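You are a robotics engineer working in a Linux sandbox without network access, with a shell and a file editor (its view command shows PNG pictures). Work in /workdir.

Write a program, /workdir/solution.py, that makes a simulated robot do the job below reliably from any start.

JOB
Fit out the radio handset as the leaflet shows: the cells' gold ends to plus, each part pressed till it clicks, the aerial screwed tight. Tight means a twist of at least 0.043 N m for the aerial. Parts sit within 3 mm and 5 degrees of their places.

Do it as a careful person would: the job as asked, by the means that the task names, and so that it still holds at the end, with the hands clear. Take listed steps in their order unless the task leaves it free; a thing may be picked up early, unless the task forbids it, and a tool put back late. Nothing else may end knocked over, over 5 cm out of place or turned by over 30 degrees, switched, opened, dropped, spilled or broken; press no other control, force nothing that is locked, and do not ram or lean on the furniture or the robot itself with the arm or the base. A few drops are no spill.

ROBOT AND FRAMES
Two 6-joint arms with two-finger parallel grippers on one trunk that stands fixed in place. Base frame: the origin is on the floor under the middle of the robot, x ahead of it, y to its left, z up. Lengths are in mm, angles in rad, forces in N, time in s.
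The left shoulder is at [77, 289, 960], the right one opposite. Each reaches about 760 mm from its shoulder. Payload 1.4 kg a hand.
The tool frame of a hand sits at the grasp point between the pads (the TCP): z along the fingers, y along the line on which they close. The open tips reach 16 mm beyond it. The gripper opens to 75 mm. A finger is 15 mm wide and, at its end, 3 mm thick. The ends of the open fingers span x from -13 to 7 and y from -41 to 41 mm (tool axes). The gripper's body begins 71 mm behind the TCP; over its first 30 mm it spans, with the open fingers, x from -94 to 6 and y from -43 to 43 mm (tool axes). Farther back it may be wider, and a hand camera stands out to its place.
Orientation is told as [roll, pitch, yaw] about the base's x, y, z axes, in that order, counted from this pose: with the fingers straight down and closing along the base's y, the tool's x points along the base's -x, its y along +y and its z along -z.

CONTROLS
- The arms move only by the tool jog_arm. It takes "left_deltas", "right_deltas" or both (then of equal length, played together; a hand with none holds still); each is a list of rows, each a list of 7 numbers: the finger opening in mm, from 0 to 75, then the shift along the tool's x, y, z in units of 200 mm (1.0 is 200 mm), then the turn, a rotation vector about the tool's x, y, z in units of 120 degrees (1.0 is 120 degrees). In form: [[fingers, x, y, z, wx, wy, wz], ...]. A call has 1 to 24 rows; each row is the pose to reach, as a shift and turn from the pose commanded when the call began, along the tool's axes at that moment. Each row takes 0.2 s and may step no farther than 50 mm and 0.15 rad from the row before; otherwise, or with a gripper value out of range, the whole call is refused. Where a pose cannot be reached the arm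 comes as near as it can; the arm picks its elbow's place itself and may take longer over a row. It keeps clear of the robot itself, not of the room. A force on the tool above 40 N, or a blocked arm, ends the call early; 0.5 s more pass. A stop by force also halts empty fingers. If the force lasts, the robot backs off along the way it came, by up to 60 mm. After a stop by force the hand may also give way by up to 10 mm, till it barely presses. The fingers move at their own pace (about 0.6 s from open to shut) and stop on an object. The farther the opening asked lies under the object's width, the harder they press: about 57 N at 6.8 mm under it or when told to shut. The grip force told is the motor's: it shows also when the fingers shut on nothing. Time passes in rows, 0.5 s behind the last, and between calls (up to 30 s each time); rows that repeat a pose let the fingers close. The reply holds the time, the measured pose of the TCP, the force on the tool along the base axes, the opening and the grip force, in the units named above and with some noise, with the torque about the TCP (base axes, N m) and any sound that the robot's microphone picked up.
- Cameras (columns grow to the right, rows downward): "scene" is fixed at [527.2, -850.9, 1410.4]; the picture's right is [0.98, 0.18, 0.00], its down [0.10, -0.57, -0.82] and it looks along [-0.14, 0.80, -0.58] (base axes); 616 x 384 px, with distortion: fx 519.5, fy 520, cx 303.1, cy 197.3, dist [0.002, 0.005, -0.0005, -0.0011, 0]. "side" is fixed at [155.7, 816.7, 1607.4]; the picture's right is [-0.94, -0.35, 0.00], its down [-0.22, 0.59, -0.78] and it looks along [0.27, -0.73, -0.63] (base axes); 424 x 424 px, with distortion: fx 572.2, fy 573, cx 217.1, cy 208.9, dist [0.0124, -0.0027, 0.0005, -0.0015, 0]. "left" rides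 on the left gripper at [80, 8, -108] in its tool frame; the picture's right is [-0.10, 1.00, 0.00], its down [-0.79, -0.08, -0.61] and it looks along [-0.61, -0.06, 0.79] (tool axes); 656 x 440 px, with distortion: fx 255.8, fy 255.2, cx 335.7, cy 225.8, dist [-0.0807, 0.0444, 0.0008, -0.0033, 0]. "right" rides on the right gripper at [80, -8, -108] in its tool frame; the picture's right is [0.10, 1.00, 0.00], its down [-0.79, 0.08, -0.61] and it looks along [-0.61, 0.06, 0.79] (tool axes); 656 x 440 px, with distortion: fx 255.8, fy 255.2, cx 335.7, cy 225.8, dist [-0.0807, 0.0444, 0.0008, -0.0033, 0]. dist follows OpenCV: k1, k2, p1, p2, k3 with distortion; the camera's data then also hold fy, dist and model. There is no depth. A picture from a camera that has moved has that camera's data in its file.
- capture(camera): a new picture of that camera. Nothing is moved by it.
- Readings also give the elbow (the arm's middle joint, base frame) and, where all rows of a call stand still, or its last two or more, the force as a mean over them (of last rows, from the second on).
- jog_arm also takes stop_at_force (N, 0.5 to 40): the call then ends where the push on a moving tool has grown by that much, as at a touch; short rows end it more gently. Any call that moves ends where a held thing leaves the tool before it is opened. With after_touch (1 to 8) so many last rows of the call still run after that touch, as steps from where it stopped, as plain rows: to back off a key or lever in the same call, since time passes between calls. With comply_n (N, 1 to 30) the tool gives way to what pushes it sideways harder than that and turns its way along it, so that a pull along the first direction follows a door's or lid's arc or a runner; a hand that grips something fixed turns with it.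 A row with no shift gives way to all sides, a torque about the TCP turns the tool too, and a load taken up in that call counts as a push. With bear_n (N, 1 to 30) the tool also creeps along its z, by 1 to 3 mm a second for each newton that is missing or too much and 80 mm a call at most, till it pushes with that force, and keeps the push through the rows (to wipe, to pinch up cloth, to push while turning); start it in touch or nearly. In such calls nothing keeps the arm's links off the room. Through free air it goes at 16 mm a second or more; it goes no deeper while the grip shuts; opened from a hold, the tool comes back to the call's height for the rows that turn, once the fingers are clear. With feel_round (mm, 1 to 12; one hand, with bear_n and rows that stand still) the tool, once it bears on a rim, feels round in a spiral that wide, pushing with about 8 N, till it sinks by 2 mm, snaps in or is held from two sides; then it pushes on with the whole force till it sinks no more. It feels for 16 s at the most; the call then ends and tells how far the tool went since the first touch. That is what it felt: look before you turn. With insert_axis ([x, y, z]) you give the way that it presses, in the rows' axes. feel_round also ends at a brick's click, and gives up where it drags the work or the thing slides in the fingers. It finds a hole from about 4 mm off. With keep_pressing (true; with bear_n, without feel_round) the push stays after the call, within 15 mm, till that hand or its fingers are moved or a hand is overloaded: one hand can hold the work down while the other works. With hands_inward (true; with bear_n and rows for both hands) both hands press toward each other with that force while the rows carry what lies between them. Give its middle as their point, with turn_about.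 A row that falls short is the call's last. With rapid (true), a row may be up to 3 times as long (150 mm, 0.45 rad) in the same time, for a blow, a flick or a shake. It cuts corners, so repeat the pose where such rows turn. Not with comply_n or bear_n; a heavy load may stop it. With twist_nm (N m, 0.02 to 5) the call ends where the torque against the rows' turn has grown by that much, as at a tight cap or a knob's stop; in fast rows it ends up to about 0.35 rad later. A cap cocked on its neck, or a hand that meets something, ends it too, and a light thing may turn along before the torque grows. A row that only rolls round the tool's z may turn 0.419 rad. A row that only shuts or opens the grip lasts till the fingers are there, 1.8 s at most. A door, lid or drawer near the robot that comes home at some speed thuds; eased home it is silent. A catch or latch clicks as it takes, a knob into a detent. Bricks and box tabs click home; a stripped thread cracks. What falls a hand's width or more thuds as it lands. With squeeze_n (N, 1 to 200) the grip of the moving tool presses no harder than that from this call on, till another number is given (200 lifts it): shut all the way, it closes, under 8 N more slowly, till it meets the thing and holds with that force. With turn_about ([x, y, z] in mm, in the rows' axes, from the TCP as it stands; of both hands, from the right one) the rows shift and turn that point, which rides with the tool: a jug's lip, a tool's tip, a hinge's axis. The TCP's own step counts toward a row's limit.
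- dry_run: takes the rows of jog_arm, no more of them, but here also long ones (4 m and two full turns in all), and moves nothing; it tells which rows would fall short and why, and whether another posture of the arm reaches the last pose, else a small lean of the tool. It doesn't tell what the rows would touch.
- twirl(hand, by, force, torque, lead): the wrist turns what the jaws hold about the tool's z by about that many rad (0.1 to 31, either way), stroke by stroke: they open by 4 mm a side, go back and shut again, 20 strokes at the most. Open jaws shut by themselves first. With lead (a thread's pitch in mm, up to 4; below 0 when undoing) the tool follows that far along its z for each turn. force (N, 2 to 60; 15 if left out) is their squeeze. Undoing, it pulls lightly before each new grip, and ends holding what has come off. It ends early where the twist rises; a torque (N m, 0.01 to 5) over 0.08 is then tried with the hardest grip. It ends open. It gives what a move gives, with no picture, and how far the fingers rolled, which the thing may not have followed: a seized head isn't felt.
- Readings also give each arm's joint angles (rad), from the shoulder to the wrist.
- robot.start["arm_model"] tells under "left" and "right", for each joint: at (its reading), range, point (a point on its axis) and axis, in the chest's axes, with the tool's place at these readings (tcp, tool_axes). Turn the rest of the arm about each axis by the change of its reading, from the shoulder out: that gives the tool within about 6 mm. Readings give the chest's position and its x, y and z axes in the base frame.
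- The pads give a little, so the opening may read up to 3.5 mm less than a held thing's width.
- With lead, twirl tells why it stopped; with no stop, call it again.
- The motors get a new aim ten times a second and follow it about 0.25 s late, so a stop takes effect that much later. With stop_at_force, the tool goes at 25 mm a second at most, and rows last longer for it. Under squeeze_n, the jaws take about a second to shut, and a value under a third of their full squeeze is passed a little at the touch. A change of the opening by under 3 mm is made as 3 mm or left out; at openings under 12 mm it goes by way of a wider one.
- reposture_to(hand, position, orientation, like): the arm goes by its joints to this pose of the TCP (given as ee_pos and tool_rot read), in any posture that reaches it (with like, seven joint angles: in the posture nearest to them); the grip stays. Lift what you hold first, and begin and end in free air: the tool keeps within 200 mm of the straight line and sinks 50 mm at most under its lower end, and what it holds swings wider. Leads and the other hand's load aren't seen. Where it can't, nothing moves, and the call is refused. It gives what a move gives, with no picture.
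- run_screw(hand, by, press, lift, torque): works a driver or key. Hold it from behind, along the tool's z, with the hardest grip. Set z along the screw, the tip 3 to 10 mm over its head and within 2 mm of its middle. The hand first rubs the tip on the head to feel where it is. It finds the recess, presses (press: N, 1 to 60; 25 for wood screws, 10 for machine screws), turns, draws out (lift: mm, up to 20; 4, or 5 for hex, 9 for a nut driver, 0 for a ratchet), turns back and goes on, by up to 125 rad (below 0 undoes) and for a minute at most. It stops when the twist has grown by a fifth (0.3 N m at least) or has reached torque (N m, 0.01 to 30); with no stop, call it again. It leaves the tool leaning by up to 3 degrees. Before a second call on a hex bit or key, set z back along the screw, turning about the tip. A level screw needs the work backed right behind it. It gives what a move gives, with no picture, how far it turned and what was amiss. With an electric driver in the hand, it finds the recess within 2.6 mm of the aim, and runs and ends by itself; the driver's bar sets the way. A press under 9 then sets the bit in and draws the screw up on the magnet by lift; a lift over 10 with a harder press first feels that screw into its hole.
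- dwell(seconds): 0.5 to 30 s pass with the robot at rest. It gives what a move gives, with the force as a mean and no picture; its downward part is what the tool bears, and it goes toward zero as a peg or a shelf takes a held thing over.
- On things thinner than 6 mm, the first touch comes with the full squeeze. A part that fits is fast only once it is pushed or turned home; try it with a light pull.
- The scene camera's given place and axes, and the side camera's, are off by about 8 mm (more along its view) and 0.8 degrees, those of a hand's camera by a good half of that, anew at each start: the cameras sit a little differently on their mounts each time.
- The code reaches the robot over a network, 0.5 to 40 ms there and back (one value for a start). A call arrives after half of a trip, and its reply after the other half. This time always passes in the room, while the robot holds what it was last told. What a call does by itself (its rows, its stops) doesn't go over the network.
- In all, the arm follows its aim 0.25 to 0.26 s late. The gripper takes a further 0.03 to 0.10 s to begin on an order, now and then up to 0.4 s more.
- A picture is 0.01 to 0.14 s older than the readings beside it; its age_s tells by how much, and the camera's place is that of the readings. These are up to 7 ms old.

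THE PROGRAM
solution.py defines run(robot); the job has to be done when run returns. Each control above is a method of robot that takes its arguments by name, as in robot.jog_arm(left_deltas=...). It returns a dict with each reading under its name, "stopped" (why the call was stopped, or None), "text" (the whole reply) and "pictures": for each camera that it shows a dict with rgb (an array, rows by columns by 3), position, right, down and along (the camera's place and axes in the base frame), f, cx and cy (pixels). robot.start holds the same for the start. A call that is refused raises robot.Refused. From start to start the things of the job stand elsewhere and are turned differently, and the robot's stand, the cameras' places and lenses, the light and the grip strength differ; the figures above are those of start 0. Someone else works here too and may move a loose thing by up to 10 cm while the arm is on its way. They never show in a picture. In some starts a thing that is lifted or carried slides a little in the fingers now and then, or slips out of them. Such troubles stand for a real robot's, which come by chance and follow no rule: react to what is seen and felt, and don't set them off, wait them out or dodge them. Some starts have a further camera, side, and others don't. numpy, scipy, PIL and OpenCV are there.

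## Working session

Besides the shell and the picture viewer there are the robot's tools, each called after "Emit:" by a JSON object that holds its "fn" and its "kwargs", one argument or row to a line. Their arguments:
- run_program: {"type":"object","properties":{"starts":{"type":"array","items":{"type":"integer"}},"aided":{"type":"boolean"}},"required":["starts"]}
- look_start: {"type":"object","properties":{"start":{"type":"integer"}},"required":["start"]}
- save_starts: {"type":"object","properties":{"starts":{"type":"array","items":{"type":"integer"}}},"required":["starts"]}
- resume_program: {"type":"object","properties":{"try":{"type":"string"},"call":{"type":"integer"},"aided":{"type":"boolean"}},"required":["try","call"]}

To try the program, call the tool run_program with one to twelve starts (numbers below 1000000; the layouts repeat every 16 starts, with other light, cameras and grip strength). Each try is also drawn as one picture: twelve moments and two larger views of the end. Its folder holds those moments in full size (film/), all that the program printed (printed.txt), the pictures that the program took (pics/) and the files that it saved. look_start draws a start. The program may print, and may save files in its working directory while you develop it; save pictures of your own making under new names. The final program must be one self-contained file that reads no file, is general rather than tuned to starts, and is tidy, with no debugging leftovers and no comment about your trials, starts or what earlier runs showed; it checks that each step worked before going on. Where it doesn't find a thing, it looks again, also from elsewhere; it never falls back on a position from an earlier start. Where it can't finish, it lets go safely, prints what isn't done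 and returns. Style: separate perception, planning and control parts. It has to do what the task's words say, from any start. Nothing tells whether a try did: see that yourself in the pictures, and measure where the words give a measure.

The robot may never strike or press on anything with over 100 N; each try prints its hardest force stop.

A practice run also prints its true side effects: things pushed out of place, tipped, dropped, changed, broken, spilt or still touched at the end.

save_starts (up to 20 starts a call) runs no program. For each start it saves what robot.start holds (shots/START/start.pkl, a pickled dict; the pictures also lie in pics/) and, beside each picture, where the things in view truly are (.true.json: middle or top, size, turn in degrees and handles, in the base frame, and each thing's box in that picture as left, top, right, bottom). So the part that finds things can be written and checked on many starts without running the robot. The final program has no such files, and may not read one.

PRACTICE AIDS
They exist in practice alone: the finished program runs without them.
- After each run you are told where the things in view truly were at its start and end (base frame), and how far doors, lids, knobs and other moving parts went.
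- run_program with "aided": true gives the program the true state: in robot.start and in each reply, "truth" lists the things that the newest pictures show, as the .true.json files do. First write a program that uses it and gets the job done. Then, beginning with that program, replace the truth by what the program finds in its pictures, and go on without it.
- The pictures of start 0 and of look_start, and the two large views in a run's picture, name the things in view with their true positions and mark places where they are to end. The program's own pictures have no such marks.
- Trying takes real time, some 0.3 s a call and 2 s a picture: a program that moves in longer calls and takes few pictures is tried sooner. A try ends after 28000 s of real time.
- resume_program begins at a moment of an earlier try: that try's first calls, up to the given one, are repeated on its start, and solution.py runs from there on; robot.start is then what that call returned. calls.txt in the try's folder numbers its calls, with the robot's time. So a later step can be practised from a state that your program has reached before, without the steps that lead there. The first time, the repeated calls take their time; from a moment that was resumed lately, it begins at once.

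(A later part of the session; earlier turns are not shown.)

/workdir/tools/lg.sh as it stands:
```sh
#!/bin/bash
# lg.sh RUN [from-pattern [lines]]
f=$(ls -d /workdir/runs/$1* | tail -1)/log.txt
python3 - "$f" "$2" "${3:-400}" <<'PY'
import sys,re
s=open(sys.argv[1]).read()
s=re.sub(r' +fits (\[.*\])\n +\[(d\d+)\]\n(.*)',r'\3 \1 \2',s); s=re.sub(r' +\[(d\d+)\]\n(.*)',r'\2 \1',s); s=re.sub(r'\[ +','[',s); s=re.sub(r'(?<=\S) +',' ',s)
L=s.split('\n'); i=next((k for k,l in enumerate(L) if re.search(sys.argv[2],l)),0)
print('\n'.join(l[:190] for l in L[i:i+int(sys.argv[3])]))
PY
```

```bash
cd /workdir; tools/lg.sh 031_start0 | grep -v 'handset moved\|held False' | cut -c1-230
```

```text
calibrated 17 misfit 1.01 [521.5 -42.5 737.5] -15.661444530421232 [True, True]
  found cell [([552.0, -260.0, 744.0], 0.86), ([535.0, -180.0, 744.0], 0.73)]
  found cover [([467.0, 126.0, 749.0], 1.0)]
  found crystal [([381.0, -51.0, 741.0], 1.0)]
  found red knob [([338.0, 31.0, 747.0], 1.0)]
  found blue knob [([372.0, 155.0, 747.0], 0.99)]
  found aerial [([491.0, -200.0, 795.0], 0.97)]
  take first cell right cost 1.9 lean 8 skew 0.0 opening 34 [535.0 -180.3 744.3]
    part None d001
    part [3.2 -1.8 0.1 -0.0 0.1 0.0] d002
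    part None d003
    width 12.9 of 14.0 [0.1 -0.3 -1.0 -0.2 0.0 0.2]
  deliver first cell seat lean 21 [517.0 -47.5 797.3]
    in -1 [3.1 -1.2 4.4 -0.2 0.2 0.3] [0.3 -0.3 1.6] w 12.9 
    3.5 [0.6 -0.6 -0.7 -0.1 -0.5 -0.3] [8.7 3.4 -1.1] w 12.9 
    -2.0 [1.2 0.2 -1.6 0.1 -0.9 -0.3] [8.4 3.0 -0.5] w 12.9 
  poke first cell right 0.0 lean 22
    8 [1.8 0.3 5.4] [-0.2 -0.5 6.1] 
    14 [1.2 -0.5 2.3] [-1.5 -1.3 11.4] 
    20 [0.3 -2.3 -3.4] [0.0 -0.9 17.8] snap
FITTED first cell clock 230.7
  take second cell right cost 1.7 lean -1 skew 0.0 opening 34 [552.2 -259.6 744.2]
    part None d007
    part None d008
  TROUBLE the second cell is not where it was clock 239.8
  look round 0
  found cell [([612.0, -340.0, 744.0], 0.61), ([524.0, -48.0, 774.0], 0.51)]
  found cover [([467.0, 126.0, 748.0], 0.99)]
  found crystal [([382.0, -51.0, 741.0], 0.99)]
  found red knob [([339.0, 31.0, 747.0], 1.0)]
  found blue knob [([372.0, 154.0, 747.0], 1.0)]
  found aerial [([490.0, -200.0, 796.0], 0.98)]
  take second cell right cost 2.3 lean 30 skew 0.0 opening 30 [612.3 -340.1 744.0]
    part [-0.0 -1.3 2.3 -0.2 -0.3 0.2] d009
    part [-1.3 0.4 0.2 0.0 0.0 -0.5] d010
    width 12.4 of 14.0 [-1.7 0.5 0.2 -0.4 -0.2 -0.4]
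  deliver second cell relay lean 30 [349.9 -124.5 755.9]
  take second cell right cost 1.4 lean 0 skew 0.0 opening 34 [349.7 -120.2 744.5]
    part [-0.7 1.1 0.4 -0.1 0.0 -0.1] d013
    part [-0.2 0.1 0.3 -0.2 0.0 -0.0] d014
    width 12.9 of 14.0 [-0.3 0.4 2.5 0.1 -0.3 -0.0]
  TROUBLE there is no way to set the second cell down clock 356.8
  deliver second cell seat lean 17 [511.4 -77.3 792.7]
    in -1 [3.1 -0.3 4.4 0.1 -0.1 -0.2] [0.8 0.8 1.3] w 12.9 
    3.5 [-0.9 -0.1 2.4 -0.0 -0.4 -0.5] [7.9 2.5 0.0] w 12.9 
    -2.0 [-1.1 0.0 1.8 0.1 -0.5 -0.4] [4.9 1.6 2.9] w 12.9 
  poke second cell right 0.0 lean 15
    8 [0.7 0.0 4.0] [1.3 0.8 6.4] 
    14 [-0.0 -1.0 1.1] [1.0 -0.3 12.4] 
    20 [0.1 -1.1 -3.0] [-1.5 -0.1 18.1] snap
FITTED second cell clock 415.9
  take cover right cost 2.3 lean 30 skew 0.0 opening 74 [467.3 126.5 748.5]
    part [-2.0 0.3 -0.0 -0.0 0.0 0.2] d018
    part [-0.4 0.0 -0.2 0.1 0.1 0.1] d019
    width 53.4 of 53.8 [0.2 -1.9 0.2 0.2 -0.1 0.0]
  deliver cover seat lean 30 [511.3 -61.9 793.8]
    trimmed [1.5 1.7 20.6 0.3 0.2 -0.1] [-1.2 -1.2 0.2] w 53.4 
    lowered [0.2 0.2 14.6 -0.2 0.5 -0.1] [-1.0 -0.4 0.9] w 53.4 
    sunk [0.6 -0.2 0.8 -0.2 0.2 -0.2] [-0.3 -0.5 3.0] w 53.4 
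    try 0 0 height 0.8
    10 [-0.6 -0.3 -0.5 -0.2 0.5 0.0] [-0.1 0.4 8.1] w 53.4 
    16 [-2.7 -1.1 -2.9 -0.6 0.9 -0.0] [-0.7 -1.8 15.3] w 53.4 snap
FITTED cover clock 471.2
  take crystal left cost 4.8 lean 37 skew 0.0 opening 36 [381.8 -51.0 741.2]
    part [-1.5 0.1 -0.2 -0.0 0.1 -0.2] d023
    part [0.5 0.2 -0.0 -0.0 0.0 -0.4] d024
    width 14.7 of 16.0 [1.3 0.3 -1.4 -0.1 0.3 -0.1]
  deliver crystal seat lean -52 [496.5 19.3 798.6]
    trimmed [0.7 -0.4 12.9 -0.4 0.3 -0.1] [-5.4 0.9 1.0] w 14.7 
    lowered [-1.0 -0.2 6.5 -0.4 1.1 -0.1] [-6.2 0.3 1.8] w 14.7 
    sunk [0.5 -0.5 5.7 -0.8 1.0 -0.1] [-6.7 2.4 5.0] w 14.7 
    try 0 0 height 5.7
    trimmed [0.9 -1.2 10.1 0.3 0.1 -0.1] [-4.5 0.6 1.1] w 14.7 
    lowered [0.6 -2.5 7.6 -0.4 0.4 -0.1] [-7.4 1.3 3.4] w 14.7 
    sunk [4.5 -4.2 7.9 -1.0 -0.6 -0.4] [-4.4 1.1 3.6] w 14.7 
    try 1.3 0 height 7.9
    trimmed [1.6 1.3 12.8 0.3 -0.5 -0.1] [-0.3 -0.2 0.4] w 14.7 
    lowered [0.8 0.7 7.4 -0.2 -0.3 -0.3] [-5.9 0.5 3.0] w 14.7 
    sunk [3.4 -0.6 7.7 -0.8 -0.6 -0.3] [-5.1 0.8 4.3] w 14.7 
    try -1.3 0 height 7.7
    trimmed [3.3 0.5 13.3 -0.3 -0.2 0.1] [-6.2 0.7 1.5] w 14.7 
    lowered [2.3 0.6 7.7 -0.3 0.3 0.1] [-8.2 0.5 3.6] w 14.7 
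    sunk [7.1 -0.9 7.7 -1.1 -0.8 0.0] [-3.6 -0.4 3.2] w 14.7 
    try 0 1.2 height 7.7
    trimmed [-0.4 -0.2 9.3 0.6 0.6 0.1] [-5.2 0.5 1.2] w 14.7 
    lowered [-1.3 -0.1 6.8 0.7 1.0 -0.0] [-4.5 0.4 2.2] w 14.7 
    sunk [0.4 0.5 0.8 0.8 0.9 0.0] [-8.4 1.6 3.8] w 14.7 
    try 0 -1.2 height 0.8
    10 [-0.7 1.9 -2.4 1.5 1.1 0.1] [-3.9 0.7 9.0] w 14.7 
    16 [-1.2 2.5 -4.4 1.9 1.2 0.1] [-2.8 0.8 14.2] w 14.7 snap
FITTED crystal clock 596.2
  take red knob right cost 1.3 lean 15 skew 0.0 opening 38 [339.3 30.7 747.3]
    part [-1.7 0.2 -0.1 0.0 0.0 -0.8] d032
    part [-1.3 -0.5 0.0 -0.0 0.0 0.2] d033
    width 16.1 of 17.5 [-1.1 -0.8 1.3 -0.2 -0.0 0.4]
  deliver red knob seat lean 15 [462.1 -33.7 809.4]
    trimmed [0.7 1.0 12.8 0.0 -0.5 -0.2] [-1.3 -1.5 0.5] w 16.1 
    lowered [-0.4 0.3 10.1 -0.2 -0.3 -0.1] [-3.4 -3.3 3.1] w 16.1 
    sunk [-0.3 -0.1 9.9 -0.2 -0.1 -0.1] [-2.2 -1.4 6.1] w 16.1 
    try 0 0 height 9.9
    trimmed [1.0 2.5 13.9 0.0 0.0 -0.1] [0.7 -0.0 1.6] w 16.1 
    lowered [0.1 1.4 10.2 -0.3 0.4 -0.1] [-3.1 -2.4 3.0] w 16.1 
    sunk [-0.7 2.1 9.7 -0.3 0.3 0.1] [1.3 0.4 8.0] w 16.1 
    try 1.3 0 height 9.7
    trimmed [0.5 -0.4 13.3 0.3 0.1 0.1] [-0.3 -0.4 0.3] w 16.1 
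    lowered [-0.2 -1.7 3.0 -0.3 0.6 0.2] [-1.3 -0.2 1.2] w 16.1 
    sunk [-1.4 -0.4 1.9 -0.3 0.3 0.4] [0.0 -0.5 2.3] w 16.1 
    try -1.3 0 height 1.9
    10 [-2.6 -0.2 0.8 -0.5 0.5 0.6] [2.1 1.4 9.2] w 16.1 
    16 [-2.9 -0.7 0.0 -0.6 0.6 0.6] [0.5 0.7 13.6] w 16.1 
    22 [-3.3 -2.3 -2.4 -0.7 0.8 0.5] [0.8 1.0 21.2] w 16.1 snap
FITTED red knob clock 674.3
  take blue knob right cost 2.2 lean 30 skew 0.0 opening 38 [372.4 154.2 747.2]
    part [-1.7 -0.4 -0.2 -0.0 -0.0 0.2] d039
    part [-0.7 0.9 -0.6 0.0 0.0 0.6] d040
    width 16.1 of 17.5 [-1.3 -0.1 -1.2 0.2 -0.5 0.5]
  deliver blue knob seat lean 31 [572.6 -68.2 809.3]
    trimmed [0.9 1.0 12.9 0.0 -0.3 0.1] [-1.8 -0.6 0.0] w 16.1 
    lowered [-0.2 -0.4 7.9 -0.4 0.1 0.1] [-3.1 -0.6 1.1] w 16.1 
    sunk [-0.1 -0.4 0.7 -0.5 0.2 -0.1] [-0.6 -0.5 2.3] w 16.1 
    try 0 0 height 0.7
    10 [-1.6 -1.1 -0.9 -0.7 0.5 0.0] [-0.9 -0.8 7.9] w 16.1 
    16 [-3.5 -3.0 -3.5 -1.1 1.0 0.0] [0.7 1.1 15.3] w 16.1 snap
FITTED blue knob clock 727.0
  take aerial right cost 2.7 lean 22 skew 0.0 opening 34 [490.0 -200.0 795.5]
    part [0.6 -0.9 0.4 -0.2 0.0 -1.0] d044
    part [-0.9 -0.1 0.2 0.1 0.1 0.2] d045
    part [0.2 0.3 0.2 -0.0 0.0 0.1] d046
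    width 13.6 of 14.5 [-1.1 -0.2 0.8 0.0 -0.5 0.2]
  deliver aerial seat lean 23 [528.4 -5.6 802.1]
    trimmed [1.7 -0.2 10.1 -0.4 -0.2 -0.1] [-0.3 -0.5 0.2] w 13.6 
    lowered [0.9 0.1 9.2 -0.6 0.2 -0.1] [-8.4 -4.0 4.3] w 13.6 
    sunk [1.6 -0.4 4.7 -0.3 0.3 -0.2] [-3.5 -1.6 3.7] w 13.6 
    try 0 0 height 4.7
  screw right angle 97 lean 30
  screw left angle 97 lean 30
    handset not seen
     T ('radio ha', [509.0, -33.0, 767.0], -20.0, 0) ('aerial', [523.0, 4.0, 827.0], -94.0, 0) d050
    stroke 0 w 14.0 turned -97.2 [50.0 -90.0 40.0] [-7.1 3.0 4.6] lag [-7.6 46.8 4.8 34.0 -2.1 -16.3] off [3.2 -0.5 12.0] 
    handset not seen
     T ('radio ha', [509.0, -34.0, 767.0], -21.0, 0) ('aerial', [524.0, 4.0, 827.0], 172.0, 0) d051
    stroke 1 w 13.8 turned -97.0 [100.0 110.0 80.0] [-6.5 2.4 3.6] lag [-6.6 55.7 -13.7 49.8 0.5 -20.5] off [0.1 -0.0 11.5] 
    handset not seen
     T ('radio ha', [509.0, -34.0, 767.0], -21.0, 0) ('aerial', [524.0, 4.0, 827.0], 83.0, 0) d052
    stroke 2 w 13.8 turned -97.1 [40.0 -70.0 100.0] [-8.1 2.1 5.4] lag [-5.9 44.0 10.7 28.6 0.4 -16.7] off [0.6 -0.7 11.3] 
    handset not seen
     T ('radio ha', [510.0, -34.0, 767.0], -21.0, 0) ('aerial', [524.0, 3.0, 827.0], -10.0, 0) d053
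    stroke 3 w 14.0 turned -96.9 [70.0 60.0 70.0] [-6.6 2.5 3.8] lag [-7.7 52.7 -7.9 45.7 -4.5 -20.6] off [1.1 -0.7 10.8] 
    handset not seen
     T ('radio ha', [510.0, -34.0, 767.0], -21.0, 0) ('aerial', [524.0, 4.0, 827.0], -102.0, 0) d054
    stroke 4 w 13.8 turned -97.0 [80.0 90.0 70.0] [-7.0 1.7 4.6] lag [-6.0 54.7 -12.1 48.6 -1.6 -19.1] off [1.2 -0.8 10.7] 
    handset not seen
     T ('radio ha', [510.0, -34.0, 767.0], -21.0, 0) ('aerial', [524.0, 4.0, 826.0], 165.0, 0) d055
    stroke 5 w 14.0 turned -96.7 [120.0 80.0 100.0] [-7.3 2.1 3.9] lag [-6.4 52.5 -5.8 43.4 -3.9 -23.1] off [1.1 -0.9 10.9] 
    handset not seen
     T ('radio ha', [510.0, -33.0, 767.0], -21.0, 0) ('aerial', [524.0, 4.0, 826.0], 78.0, 0) d056
    stroke 6 w 14.0 turned -96.8 [10.0 60.0 60.0] [-7.2 2.5 3.8] lag [-6.4 46.9 5.6 33.3 -4.6 -21.1] off [-0.6 -1.1 10.9] 
    handset not seen
     T ('radio ha', [510.0, -34.0, 767.0], -21.0, 0) ('aerial', [524.0, 4.0, 826.0], -14.0, 0) d057
    stroke 7 w 14.0 turned -96.8 [100.0 100.0 80.0] [-6.6 1.8 3.5] lag [-5.0 60.0 -22.6 57.5 -2.5 -20.4] off [0.4 -1.4 10.5] 
     T ('radio ha', [510.0, -35.0, 767.0], -21.0, 0) ('aerial', [525.0, 3.0, 826.0], -110.0, 0)
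    stroke 8 w 14.0 turned -97.5 [30.0 -80.0 80.0] [-7.2 3.7 3.6] lag [-7.9 47.9 3.5 33.2 2.5 -12.7] off [1.3 0.4 10.0] 
    handset not seen
     T ('radio ha', [510.0, -34.0, 767.0], -21.0, 0) ('aerial', [525.0, 3.0, 826.0], 158.0, 0) d058
    stroke 9 w 14.0 turned -96.8 [130.0 120.0 50.0] [-6.9 2.5 4.2] lag [-8.7 52.9 -8.1 45.2 -0.7 -25.7] off [1.6 0.6 9.6] 
    handset not seen
     T ('radio ha', [510.0, -34.0, 767.0], -21.0, 0) ('aerial', [525.0, 3.0, 825.0], 64.0, 0) d059
    stroke 10 w 13.8 turned -95.9 [110.0 -120.0 270.0] [-7.0 1.7 5.3] lag [-9.7 54.6 -8.4 43.6 -12.7 -40.0] off [1.0 0.1 10.1] 
     T ('radio ha', [511.0, -35.0, 767.0], -22.0, 0) ('aerial', [525.0, 2.0, 825.0], -20.0, 0)
    stroke 11 w 14.0 turned -96.1 [20.0 -70.0 230.0] [-8.2 3.0 4.0] lag [-7.6 55.6 -10.3 37.2 -15.2 -32.3] off [-2.5 0.1 11.2] 
     T ('radio ha', [511.0, -36.0, 767.0], -22.0, 0) ('aerial', [526.0, 1.0, 825.0], -21.0, 0)
    stroke 12 w 14.0 turned -95.9 [60.0 -100.0 270.0] [-7.5 2.8 3.7] lag [-7.5 62.4 -26.4 55.1 -10.9 -38.0] off [-1.3 0.1 10.9] 
    handset not seen
     T ('radio ha', [511.0, -36.0, 767.0], -23.0, 0) ('aerial', [526.0, 1.0, 825.0], -21.0, 0) d060
    stroke 13 w 14.0 turned -96.2 [20.0 -230.0 200.0] [-9.0 3.2 4.6] lag [-6.5 53.8 -5.8 31.5 -15.2 -28.8] off [-3.7 -0.2 10.9] 
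     T ('radio ha', [511.0, -36.0, 767.0], -23.0, 0) ('aerial', [526.0, 1.0, 825.0], -21.0, 0)
    stroke 14 w 14.0 turned -96.0 [20.0 -160.0 240.0] [-7.7 4.3 4.8] lag [-7.9 42.7 16.2 17.4 -15.4 -36.0] off [-1.2 0.1 10.9] 
    handset not seen
     T ('radio ha', [511.0, -37.0, 767.0], -23.0, 0) ('aerial', [527.0, 0.0, 825.0], -21.0, 0) d061
    stroke 15 w 14.0 turned -96.0 [100.0 -160.0 230.0] [-7.5 3.6 4.6] lag [-6.1 54.7 -7.8 33.0 -12.8 -33.3] off [-2.9 0.1 11.2] 
    handset not seen
     T ('radio ha', [511.0, -37.0, 767.0], -23.0, 0) ('aerial', [527.0, 0.0, 825.0], -22.0, 0) d062
    stroke 16 w 14.0 turned -96.0 [120.0 -130.0 220.0] [-8.5 4.8 4.2] lag [-8.2 45.7 11.0 17.4 -20.5 -34.1] off [-3.7 -0.0 11.0] 
    handset not seen
     T ('radio ha', [511.0, -36.0, 767.0], -23.0, 0) ('aerial', [527.0, 0.0, 825.0], -22.0, 0) d063
    stroke 17 w 14.0 turned -96.2 [50.0 -110.0 190.0] [-8.8 1.9 5.3] lag [-7.8 44.8 11.4 22.0 -13.7 -32.2] off [-1.7 -0.2 11.1] 
     T ('radio ha', [511.0, -37.0, 767.0], -23.0, 0) ('aerial', [527.0, 0.0, 825.0], -22.0, 0)
    stroke 18 w 14.0 turned -96.0 [50.0 -60.0 260.0] [-9.1 3.5 4.7] lag [-6.0 55.9 -11.1 37.5 -12.6 -34.6] off [-3.1 0.0 11.3] 
    handset not seen
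     T ('radio ha', [511.0, -36.0, 767.0], -23.0, 0) ('aerial', [527.0, 0.0, 825.0], -22.0, 0) d064
    stroke 19 w 14.0 turned -96.4 [60.0 -100.0 240.0] [-7.9 3.1 5.3] lag [-5.0 45.0 10.4 21.4 -7.8 -26.9] off [-1.4 -0.5 11.0] 
FITTED aerial clock 1199.6
The handset is fitted out.
```

```bash
cd /workdir; tools/lg.sh 031_start1 'take second' 60; tools/lg.sh 031_start2 'take cover' 60
```

```text
  take second cell right cost 6.5 lean 12 skew 0.0 opening 34 [466.7 -4.7 752.3]
    part None d007
    part None d008
  TROUBLE the second cell is not where it was clock 267.6
  look round 0
  found cell [([419.0, 53.0, 746.0], 0.89), ([524.0, 139.0, 774.0], 0.58)]
  found cover [([349.0, 53.0, 750.0], 0.9)]
  found crystal [([340.0, 226.0, 743.0], 0.99)]
  found red knob [([382.0, 294.0, 749.0], 0.91)]
  found blue knob [([537.0, 318.0, 749.0], 0.91)]
  found aerial [([490.0, -56.0, 798.0], 1.0)]
  take second cell left cost 1.3 lean 0 skew 0.0 opening 34 [419.3 52.5 746.3]
    part [-0.5 0.3 -0.5 -0.0 0.0 0.2] d009
    part None d010
    width 12.9 of 14.0 [-0.9 0.6 0.2 -0.1 0.0 0.3]
    held False [-0.2 -0.2 1.6] [-0.0 -1.0 -0.3] w 12.9 [0.78, 0.72, 0.72, 0.72] d011
  deliver second cell relay lean -1 [340.2 148.5 759.0]
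    held False [0.1 -0.1 -0.1] [0.0 -0.2 0.1] w 12.9 [0.82, 0.7, 0.7, 0.7] d012
  take second cell left cost 1.2 lean 0 skew 0.0 opening 34 [338.4 149.9 746.8]
    part [1.1 0.8 -0.6 -0.1 -0.0 -0.3] d013
    part None d014
    width 12.9 of 14.0 [0.2 -0.8 0.7 0.3 0.1 -0.1]
    held False [-0.7 -0.2 1.5] [-0.1 -0.8 0.0] w 12.9 [0.71, 0.68, 0.68, 0.68] d015
  deliver second cell relay lean -1 [340.3 150.2 758.4]
    held False [0.1 0.0 -0.0] [0.0 -0.4 -0.2] w 12.9 [0.82, 0.7, 0.7, 0.7] d016
  take second cell left cost 1.2 lean 0 skew 0.0 opening 34 [339.8 150.1 746.8]
    part [1.7 1.9 -0.6 -0.1 0.0 -0.0] d017
    part None d018
    width 12.9 of 14.0 [0.0 0.6 0.0 0.1 -0.1 0.2]
    held False [-1.3 -0.3 1.0] [-0.1 -1.1 -0.3] w 12.9 [0.75, 0.65, 0.65, 0.65] d019
  deliver second cell relay lean -1 [340.3 150.5 758.5]
    held False [-0.0 0.0 -0.1] [0.0 -0.2 -0.1] w 12.9 [0.78, 0.69, 0.69, 0.69] d020
  take second cell left cost 1.2 lean 0 skew 0.0 opening 34 [338.9 149.5 746.8]
    part [2.2 1.6 -0.3 -0.1 -0.0 0.0] d021
    part None d022
    width 12.9 of 14.0 [0.6 -0.4 0.9 0.2 0.1 0.1]
    held False [-1.4 -0.0 1.1] [-0.1 -0.5 -0.0] w 12.9 [0.76, 0.7, 0.69, 0.69] d023
  deliver second cell relay lean -1 [340.1 151.3 757.8]
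    held False [0.1 -0.1 -0.1] [-0.0 -0.4 0.0] w 12.9 [0.73, 0.68, 0.68, 0.68] d024
  take second cell left cost 1.2 lean 0 skew 0.0 opening 34 [339.0 150.6 746.8]
    part [-2.1 0.7 -0.3 -0.1 -0.0 -0.4] d025
    part None d026
    width 12.9 of 14.0 [-0.0 0.7 1.0 -0.0 -0.1 0.1]
    held False [-1.1 -0.1 1.1] [-0.0 -0.7 -0.1] w 12.9 [0.72, 0.66, 0.66, 0.66] d027
  deliver second cell relay lean -1 [340.1 150.4 757.7]
    held False [0.2 -0.0 0.1] [0.0 -0.6 -0.0] w 12.9 [0.75, 0.65, 0.65, 0.65] d028
  take second cell left cost 1.2 lean 0 skew 0.0 opening 34 [338.4 149.4 746.8]
    part [1.5 0.1 -0.5 -0.1 0.0 -0.5] d029
    part [-0.3 -0.3 -1.1 -0.1 0.0 0.3] d030
    width 12.9 of 14.0 [0.4 -0.5 -1.2 0.1 0.0 0.2]
    held False [-0.5 -0.3 1.4] [-0.1 -1.1 -0.1] w 12.9 [0.88, 0.74, 0.74, 0.74] d031
  deliver second cell relay lean -1 [340.3 150.0 760.2]
    held False [0.1 0.0 -0.1] [0.0 -0.2 -0.1] w 12.9 [0.91, 0.72, 0.72, 0.72] d032
  take second cell left cost 1.2 lean 0 skew 0.0 opening 34 [339.1 149.8 746.8]
    part [-2.6 1.9 -0.7 -0.0 0.0 -0.3] d033
    part None d034
    width 12.9 of 14.0 [-0.7 -0.2 0.1 -0.2 -0.1 0.0]
    held False [-0.9 -0.0 1.2] [-0.0 -1.2 -0.1] w 12.9 [0.75, 0.67, 0.67, 0.67] d035
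  deliver second cell relay lean -1 [340.1 149.3 758.7]
    held False [-0.0 -0.1 -0.0] [0.0 -0.1 0.1] w 12.9 [0.77, 0.67, 0.67, 0.67] d036
  take cover left cost 2.1 lean 30 skew 0.0 opening 74 [555.7 59.4 747.3]
    part None d015
    part None d016
    part None d017
  TROUBLE the cover is not where it was clock 374.6
  look round 0
  found cover [([523.0, 144.0, 747.0], 0.96)]
  found crystal [([428.0, 92.0, 740.0], 1.0)]
  found red knob [([452.0, 168.0, 746.0], 1.0)]
  found blue knob [([368.0, 64.0, 746.0], 1.0)]
  found aerial [([704.0, -169.0, 787.0], 0.67)]
  take cover left cost 4.1 lean 30 skew 0.0 opening 74 [523.3 144.3 747.3]
    part [-0.2 0.9 0.3 0.1 0.1 -0.0] d018
    part [-0.9 0.5 -0.1 0.1 -0.0 0.3] d019
    width 53.5 of 53.8 [-1.7 -0.8 0.2 0.4 -0.3 0.1]
    held False [-0.1 0.2 0.0] [-0.3 0.1 0.2] w 53.5 [1.0, 0.85, 0.85, 0.85] d020
  deliver cover relay lean 30 [488.0 49.1 758.6]
    held False [0.0 -0.0 -0.1] [-0.0 -0.1 0.1] w 53.5 [0.97, 0.82, 0.82, 0.82] d021
  take cover right cost 1.8 lean 23 skew 0.0 opening 74 [490.0 49.9 747.5]
    part [-0.0 0.2 -0.1 0.0 -0.0 -1.0] d022
    part [-0.3 -0.3 0.3 0.1 0.1 -0.1] d023
    width 53.5 of 53.8 [-1.5 0.2 -0.3 0.2 -0.5 -0.0]
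    held False [0.1 -0.0 0.1] [-0.3 0.0 0.1] w 53.5 [1.0, 0.85, 0.85, 0.85] d024
  deliver cover relay lean 23 [489.1 49.2 759.3]
    held False [0.0 0.0 -0.0] [-0.0 0.1 -0.1] w 53.5 [0.7, 0.55, 0.55, 0.55] d025
  take cover right cost 1.8 lean 23 skew 0.0 opening 74 [490.1 49.7 747.5]
    part [1.2 0.6 0.2 0.0 0.0 -0.2] d026
    part [-1.0 0.1 -0.1 0.0 0.0 0.2] d027
    width 53.5 of 53.8 [-1.9 -0.8 0.2 0.1 -0.2 0.2]
    held False [0.0 -0.0 -0.0] [-0.1 -0.1 0.1] w 53.5 [1.0, 0.85, 0.85, 0.85] d028
  deliver cover relay lean 23 [489.5 49.5 758.9]
    held False [0.0 0.0 -0.1] [-0.1 0.1 -0.0] w 53.5 [0.87, 0.72, 0.72, 0.72] d029
  take cover right cost 1.8 lean 23 skew 0.0 opening 74 [490.2 49.5 747.5]
    part [0.7 0.7 0.2 0.0 -0.0 0.1] d030
    part [-0.8 -1.1 -0.1 -0.0 0.1 -0.0] d031
    width 53.5 of 53.8 [-2.0 0.4 0.2 0.1 0.0 0.1]
    held False [-0.3 0.0 -0.1] [-0.2 -0.0 0.0] w 53.5 [1.0, 0.85, 0.85, 0.85] d032
  deliver cover relay lean 22 [489.3 49.4 758.7]
    held False [-0.0 0.0 0.0] [-0.0 -0.0 -0.0] w 53.5 [1.0, 0.85, 0.85, 0.85] d033
  take cover right cost 1.8 lean 23 skew 0.0 opening 74 [490.1 49.3 747.5]
    part [1.3 0.6 0.3 0.0 0.0 -0.2] d034
    part [-1.3 -0.3 -0.1 -0.0 0.0 0.2] d035
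    width 53.5 of 53.8 [-1.7 -0.5 0.1 0.2 -0.3 0.2]
    held False [0.0 0.0 0.0] [-0.2 -0.0 -0.0] w 53.5 [0.97, 0.82, 0.82, 0.82] d036
  deliver cover relay lean 23 [489.3 49.3 759.0]
    held False [0.0 0.0 -0.0] [-0.0 -0.0 0.0] w 53.5 [0.93, 0.78, 0.78, 0.78] d037
  take cover right cost 1.8 lean 23 skew 0.0 opening 74 [490.6 49.5 747.5]
    part [0.9 0.2 0.3 0.0 0.0 -0.1] d038
    part [-1.1 -0.1 -0.0 -0.0 -0.0 0.2] d039
    width 53.5 of 53.8 [-1.3 0.2 -0.4 -0.1 -0.0 0.2]
    held False [-0.0 -0.0 -0.1] [-0.1 0.0 -0.2] w 53.5 [1.0, 0.85, 0.85, 0.85] d040
  deliver cover relay lean 23 [488.9 48.9 759.2]
    held False [0.0 -0.0 0.0] [0.0 -0.1 -0.0] w 53.5 [1.0, 0.85, 0.85, 0.85] d041
  take cover right cost 1.8 lean 23 skew 0.0 opening 74 [490.3 51.2 747.5]
    part [0.4 0.9 0.3 0.0 0.0 -0.0] d042
    part [-0.8 -1.2 -0.4 0.1 0.1 0.0] d043
    width 53.5 of 53.8 [-1.5 0.9 1.1 -0.1 -0.1 0.2]
    held False [-0.4 0.0 -0.1] [-0.0 -0.0 -0.0] w 53.5 [1.0, 0.85, 0.85, 0.85] d044
  deliver cover relay lean 23 [489.2 49.2 757.7]
    held False [-0.0 0.0 0.0] [-0.0 -0.0 -0.0] w 53.5 [1.0, 0.85, 0.85, 0.85] d045
```

```bash
cd /workdir && ls && wc -l src/* && cat tools/mk.sh && cat src/50_job.py
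```

```text
__pycache__
exp
pics
runs
shots
solution.py
src
start0
tmp
tools
    13 src/00_head.py
   154 src/10_geometry.py
   134 src/20_view.py
   140 src/21_handset.py
   109 src/23_outline.py
    23 src/24_hand.py
   124 src/25_calibration.py
   192 src/26_parts.py
    91 src/27_room.py
    54 src/30_survey.py
   205 src/31_clearance.py
   244 src/32_holds.py
   213 src/40_arm.py
   168 src/45_bench.py
   307 src/50_job.py
  2171 total
#!/bin/bash
# usage: mk.sh [dev [extra files...]]  -> solution.py
cd /workdir
if [ "$1" = dev ]; then shift; cat src/[0-9]*.py exp/log.py "$@" | sed 's/#D //' > solution.py
else cat src/[0-9]*.py | grep -v '#D ' > solution.py; fi
python3 -m py_compile solution.py && wc -l solution.py
# ======================================================================================
# Control: the steps of the job
# ======================================================================================

# where to try a seat that the part does not enter: along the camera's line of sight, and across it
SEARCH = [(0, 0), (1.3, 0), (-1.3, 0), (0, 1.2), (0, -1.2), (2.6, 0), (-2.6, 0), (1.5, 1.5), (-1.5, -1.5),
          (1.5, -1.5), (-1.5, 1.5), (4, 0), (-4, 0)]
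PRESSES, POKES = (10, 16, 22, 28), (8, 14, 20, 25, 30, 35)
SCREW_PRESS, SCREW_SQUEEZE, SCREW_TWIST = 4.0, 28.0, 0.07


def headroom(part):
    """How far the open fingers have to rise from a grip to be clear of the part."""
    return 90.0 if part.kind is AERIAL else 40.0


def foot_of(kind, T, held):
    """The point under the middle of a held part that has pose T, in the tool's frame."""
    return apply(held @ inverse(T), np.append(T[:2, 3], kind.foot(T)))


def hover(arm, T, point, height):
    """Brings the tool so far over pose T that the shoulder alone would lower a point of it into place."""
    way = arm.slopes(arm.reach(T), point)[:3, 1]
    return arm.settle(pose(position=height * way / way[2]) @ T, point, 1.5)


def let_go(bench, part, opening):
    bench.load = None
    bench.arm.grip(opening)
    bench.rise(headroom(part))


def see_from_about(bench, part, over):
    """Measures a loose part from the pose over it, or from beside that; returns whether it showed."""
    if bench.see_part(part, 5.0) is not None:
        return True
    arm, asides, seen = bench.arm, shift(z=10) @ over @ shift(y=np.array([35.0, -35.0])), False
    for aside in asides[pose_costs(arm.model, asides, arm.width, bench.world, bench.world.boxes()) < HOPELESS]:
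        if not seen:
            bench.travel(aside)
            seen = bench.see_part(part, 5.0) is not None
    bench.travel(over)
    return seen


def take(bench, part, failed):
    """Grips a loose part and lifts it."""
    world = bench.world
    grip = Route(bench.models, world, part).grip(failed)
    if grip is None:
        raise Lost("the %s cannot be gripped where it lies" % part.name)
    failed.append(grip)
    arm, planned = bench.use(grip.side), inverse(part.pose) @ grip.tool
    opening = widest_opening(arm.model, grip, world, world.boxes(part))
    #D print("  take", part.name, grip.side, "cost %.1f lean %.0f skew %.1f opening %.0f" % (grip.cost, lean(grip.tool), grip.skew, opening), part.pose[:3, 3])
    over, known = raised(arm.model, grip.tool, headroom(part)), not world.on_handset(part.pose)
    bench.travel(over, opening)
    if not see_from_about(bench, part, over) and known:
        raise Lost("the %s is not where it was" % part.name)
    arm.glide(shift(z=14) @ part.pose @ planned)
    for _ in range(3):
        arm.settle(part.pose @ planned, TIP_MIDDLE, 1.5)
        bench.see_part(part, 1.5)
        if np.linalg.norm(apply(arm.tool, TIP_MIDDLE) - apply(part.pose @ planned, TIP_MIDDLE)) < 2.5:
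            break
    arm.grip(0)
    #D log("    width %.1f of %.1f" % (arm.width, grip.hold.width), deg(inverse(part.pose @ planned) @ arm.tool))
    if not -5.0 < arm.width - grip.hold.width < 2.0:
        let_go(bench, part, opening)
        part.pose = part.pose if known else None
        raise Trouble("the fingers did not close squarely on the %s" % part.name)
    failed.pop()
    if grip.skew:
        part.pose = about(apply(arm.tool, TIP_MIDDLE), grip.skew) @ part.pose
        return let_go(bench, part, opening)
    bench.load = Load(part, grip.hold, squared(inverse(arm.tool) @ part.pose, inverse(planned)), arm.width, known)
    bench.rise(35)
    bench.see_load(arm.look())


def deliver(bench, part, may_seat):
    """Brings the load to its seat, or to a place from which it can be gripped better."""
    arm, load = bench.arm, bench.load
    choice = Route(bench.models, bench.world, part).destination(
        arm.side, load.hold._replace(tool=inverse(load.held)), may_seat and load.known)
    if choice is None:
        raise Trouble("there is no way to set the %s down" % part.name)
    seats, tool = choice
    #D print("  deliver", part.name, "seat" if seats else "relay", "lean %.0f" % lean(tool), tool[:3, 3])
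    (put_down if not seats else lay_in if part.kind is CELL else insert)(bench, part, tool)


def put_down(bench, part, tool):
    arm, load = bench.arm, bench.load
    place = tool @ load.held
    bench.travel(raised(arm.model, tool, 25))
    bench.see_load(arm.look())
    foot = foot_of(part.kind, place, load.held)
    hover(arm, place @ inverse(load.held), foot, 2.0)
    arm.lower(foot, 4.0)
    part.pose = pose(place[:3, :3], np.append((arm.tool @ load.held)[:2, 3], place[2, 3]))
    let_go(bench, part, load.hold.width + 8)


def see_seat(bench, T):
    """Looks at the handset from over pose T; returns how far the handset had moved."""
    for height in (35, 80, 130):
        bench.travel(raised(bench.arm.model, T, height))
        view = bench.arm.look()
        if bench.load:
            bench.see_load(view)
        if (moved := bench.see_handset(view, 6.0)) is not None:
            return moved
    raise Lost("the handset is not where it was")


def line_up(bench, place):
    """Brings the load close over a place, given in the handset's frame, and looks at both from there.
    Returns the point under the load's middle."""
    arm, load = bench.arm, bench.load
    for _ in range(2):
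        hover(arm, bench.tool_for(place), foot_of(load.part.kind, place, load.held), 3.0)
        view = arm.look()
        if bench.see_load(view) + (bench.see_handset(view, 1.5) or 0.0) < 2.0:
            break
    return foot_of(load.part.kind, place, load.held)


def lay_in(bench, part, tool):
    """Lays a cell in aslant and slides its low end against the bay's wall, so that the other end drops in."""
    arm, load = bench.arm, bench.load
    stop = inverse(bench.world.handset) @ tool @ load.held
    low_end = -np.sign(stop[2, 0])
    if see_seat(bench, shift(z=8) @ tool) > 12:
        return
    arm.glide(bench.tool_for(shift(-3.5 * low_end, 0, 26) @ stop))
    foot = line_up(bench, shift(-3.5 * low_end, 0, 14) @ stop)
    arm.settle(bench.tool_for(shift(-3.5 * low_end, 0, 5) @ stop), foot, 1.5)
    #D show = lambda tag: log("   ", tag, deg(shift(*-stop[:3, 3]) @ inverse(bench.world.handset) @ arm.tool @ load.held @ inverse(pose(stop[:3, :3]))), arm.force, "w %.1f" % arm.width, arm.reply.get("heard", "")); show("in %d" % low_end)
    for height in (3.5, -2.0):
        arm.glide(bench.tool_for(shift(4.5 * low_end, 0, height) @ stop), step=3.0)
        #D show(height)
    bench.feel_load()
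    part.seated, part.pokes = True, poke_spots(part)
    let_go(bench, part, load.hold.width + 6)


def insert(bench, part, tool):
    """Sets the load into its seat and presses or turns it on as far as the hold allows."""
    arm, load, world, first_turn = bench.arm, bench.load, bench.world, 0.0
    if part.kind is AERIAL:
        tool, first_turn, _ = best_stroke(arm.model, world, part, tool)
    seat = pose((inverse(world.handset) @ tool @ load.held)[:3, :3], part.seat[:3, 3])
    if see_seat(bench, shift(z=part.travel) @ tool) > 12:
        return

    def height():
        return (inverse(world.handset) @ arm.tool @ load.held - seat)[2, 3]

    clicks = arm.clicks
    sight = unit((seat - inverse(world.handset) @ tool @ arm.model.mount)[:3, 3] * (1, 1, 0))
    for along, across in SEARCH:
        mouth = pose(position=along * sight + across * np.cross(Z, sight) + part.travel * Z) @ seat
        arm.glide(bench.tool_for(shift(z=14) @ mouth))
        foot = line_up(bench, mouth)
        goal = apply(bench.tool_for(mouth), foot)
        arm.trim(foot, goal, 0.35)
        #D show = lambda tag: log("   ", tag, deg(shift(*-seat[:3, 3]) @ inverse(world.handset) @ arm.tool @ load.held @ inverse(pose(seat[:3, :3]))), arm.force, "w %.1f" % arm.width, arm.reply.get("heard", "")); show("trimmed")
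        arm.lower(foot, apply(arm.tool, foot)[2] - goal[2] + 2.5)
        #D show("lowered")
        arm.glide(shift(z=-2 - height()) @ arm.tool, step=4.0)
        #D show("sunk"); print("    try", along, across, "height %.1f" % height())
        bench.feel_load()
        if height() < part.entered or arm.clicks > clicks:
            break
    else:
        raise Trouble("the %s does not enter its seat" % part.name)
    bench.load, part.seated, part.pokes = None, True, poke_spots(part)
    if part.kind is AERIAL:
        arm.wind(foot, -first_turn, SCREW_PRESS)
    else:
        for force in PRESSES:
            if arm.clicks == clicks:
                arm.push(foot, force, np.clip(height(), 0, 5))
                #D show(force)
        part.fitted = arm.clicks > clicks
    arm.push(foot, 0)
    let_go(bench, part, load.hold.width + 6)


def poke(bench, part, along):
    """Presses a seated part home with the fingertips, so many mm along it from its middle."""
    world, opening = bench.world, 6.0 * (part.kind is CELL)
    plan = plan_poke(bench.models, world, part, apply(part.seat, (along, 0, part.kind.half[2])), opening)
    if plan is None:
        raise Trouble("there is no way to press on the %s" % part.name)
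    side, tool, point = plan
    arm = bench.use(side)
    #D print("  poke", part.name, side, along, "lean %.0f" % lean(tool))
    bench.travel(raised(arm.model, world.handset @ tool, 35), opening)
    if see_seat(bench, world.handset @ tool) > 12:
        return
    top, clicks = apply(world.handset @ tool, point), arm.clicks
    arm.glide(shift(z=part.entered + 14) @ world.handset @ tool)
    hover(arm, world.handset @ tool, point, part.entered + 2)
    arm.trim(point, top, 0.5)
    arm.lower(point, part.entered + 2)
    for force in POKES:
        if arm.clicks > clicks or apply(arm.tool, point)[2] < top[2] - 6:
            break
        arm.push(point, force, 2.0)
        #D log("   ", force, apply(inverse(world.handset) @ arm.tool, point) - apply(tool, point), arm.force, arm.reply.get("heard", ""))
    part.fitted = arm.clicks > clicks
    arm.push(point, 0)
    bench.rise(35)


def screw(bench, part):
    """Turns the seated aerial on, stroke by stroke, till the twist has twice risen at a stop."""
    world = bench.world
    plan = plan_stroke(bench.models, world, part)
    if plan is None:
        raise Trouble("there is no room to turn the aerial")
    side, tool, angle = plan
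    arm, stops = bench.use(side), 0
    #D print("  screw", side, "angle %.0f lean %.0f" % (np.degrees(angle), lean(tool)))
    bench.travel(raised(arm.model, world.handset @ tool, headroom(part)), SCREW_OPENING)
    if (bench.see_handset(arm.look(), 6.0) or 0.0) > 12:
        return
    arm.glide(shift(z=12) @ world.handset @ tool)
    for count in range(int(5.5 * 2 * np.pi / angle)):
        bench.see_handset(arm.look(), 2.0)
        #D tell("aerial", "handset")
        axis = apply(world.handset @ part.seat, AERIAL_GRIP)
        arm.settle(world.handset @ tool, TIP_MIDDLE, 1.5)
        arm.grip(0, squeeze_n=SCREW_SQUEEZE)
        if abs(arm.width - 13.5) > 3.5:
            part.seated, part.pose = False, None
            raise Lost("the aerial is not on its stud")
        #D start = arm.tool
        stalled = arm.wind(apply(inverse(arm.tool), axis) * (1, 0, 1), -angle, SCREW_PRESS)
        #D log("    stroke", count, "w %.1f" % arm.width, "turned %.1f" % np.degrees(untwist(arm.tool @ inverse(start))[5]), np.array(arm.reply[side + "_wrist_torque"]) * 1000, arm.force, "lag", (arm.aim - arm.motors) * 1000, "off", apply(inverse(arm.tool), axis), arm.reply.get("heard", ""))
        arm.grip(SCREW_OPENING, squeeze_n=200)
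        turned, lifts = untwist(arm.tool @ inverse(world.handset @ tool))[5], np.linspace(0, 12, 9)
        arm.follow(arm.reach(about(axis, np.linspace(turned, 0, 9)) @ shift(z=lifts) @ world.handset @ tool))
    part.fitted = True
    bench.rise(headroom(part))


def recover(bench, part):
    """Gets the working hand clear after a step that went wrong."""
    try:
        bench.feel_load()
    except Lost:
        pass
    arm = bench.arm
    if not bench.load:
        arm.grip(arm.width + 8, squeeze_n=200)
    if arm.tool[2, 3] < bench.world.table + 110:
        bench.rise(headroom(part))


def fit(bench, part):
    """Works on a part till it is fitted; raises Trouble if that does not succeed."""
    failed, lost, searches, misses = [], False, 0, 0
    last = Trouble("the %s did not click" % part.name)
    for _ in range(30):
        try:
            if lost or not (bench.load or part.seated or part.pose is not None):
                #D print("  look round", searches)
                bench.look_round(searches)
                lost, searches = False, searches + 1
            elif bench.load:
                deliver(bench, part, misses % 2 == 0)
            elif not part.seated:
                take(bench, part, failed)
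            elif part.kind is AERIAL:
                screw(bench, part)
            elif part.pokes:
                poke(bench, part, part.pokes.pop(0))
            else:
                part.seated, part.pose = False, shift(z=part.entered) @ bench.world.place_of(part)
                #D print("  TROUBLE: takes it out again")
        except Trouble as trouble:
            #D print("  TROUBLE", trouble, "clock", bench.arm.reply["clock"])
            last, lost, misses = trouble, isinstance(trouble, Lost), misses + 1
            recover(bench, part)
        if part.fitted:
            #D print("FITTED", part.name, "clock", bench.arm.reply["clock"])
            return
        if searches > 5:
            break
    raise last


def run(robot):
    bench = Bench(robot)
    try:
        bench.get_ready()
        for part in bench.world.parts:
            fit(bench, part)
    except Trouble as trouble:
        print("Stopped:", trouble)
    bench.park()
    undone = [part.name for part in (bench.world.parts if bench.world else job_parts()) if not part.fitted]
    print("Not fitted: " + ", ".join(undone) if undone else "The handset is fitted out.")
```

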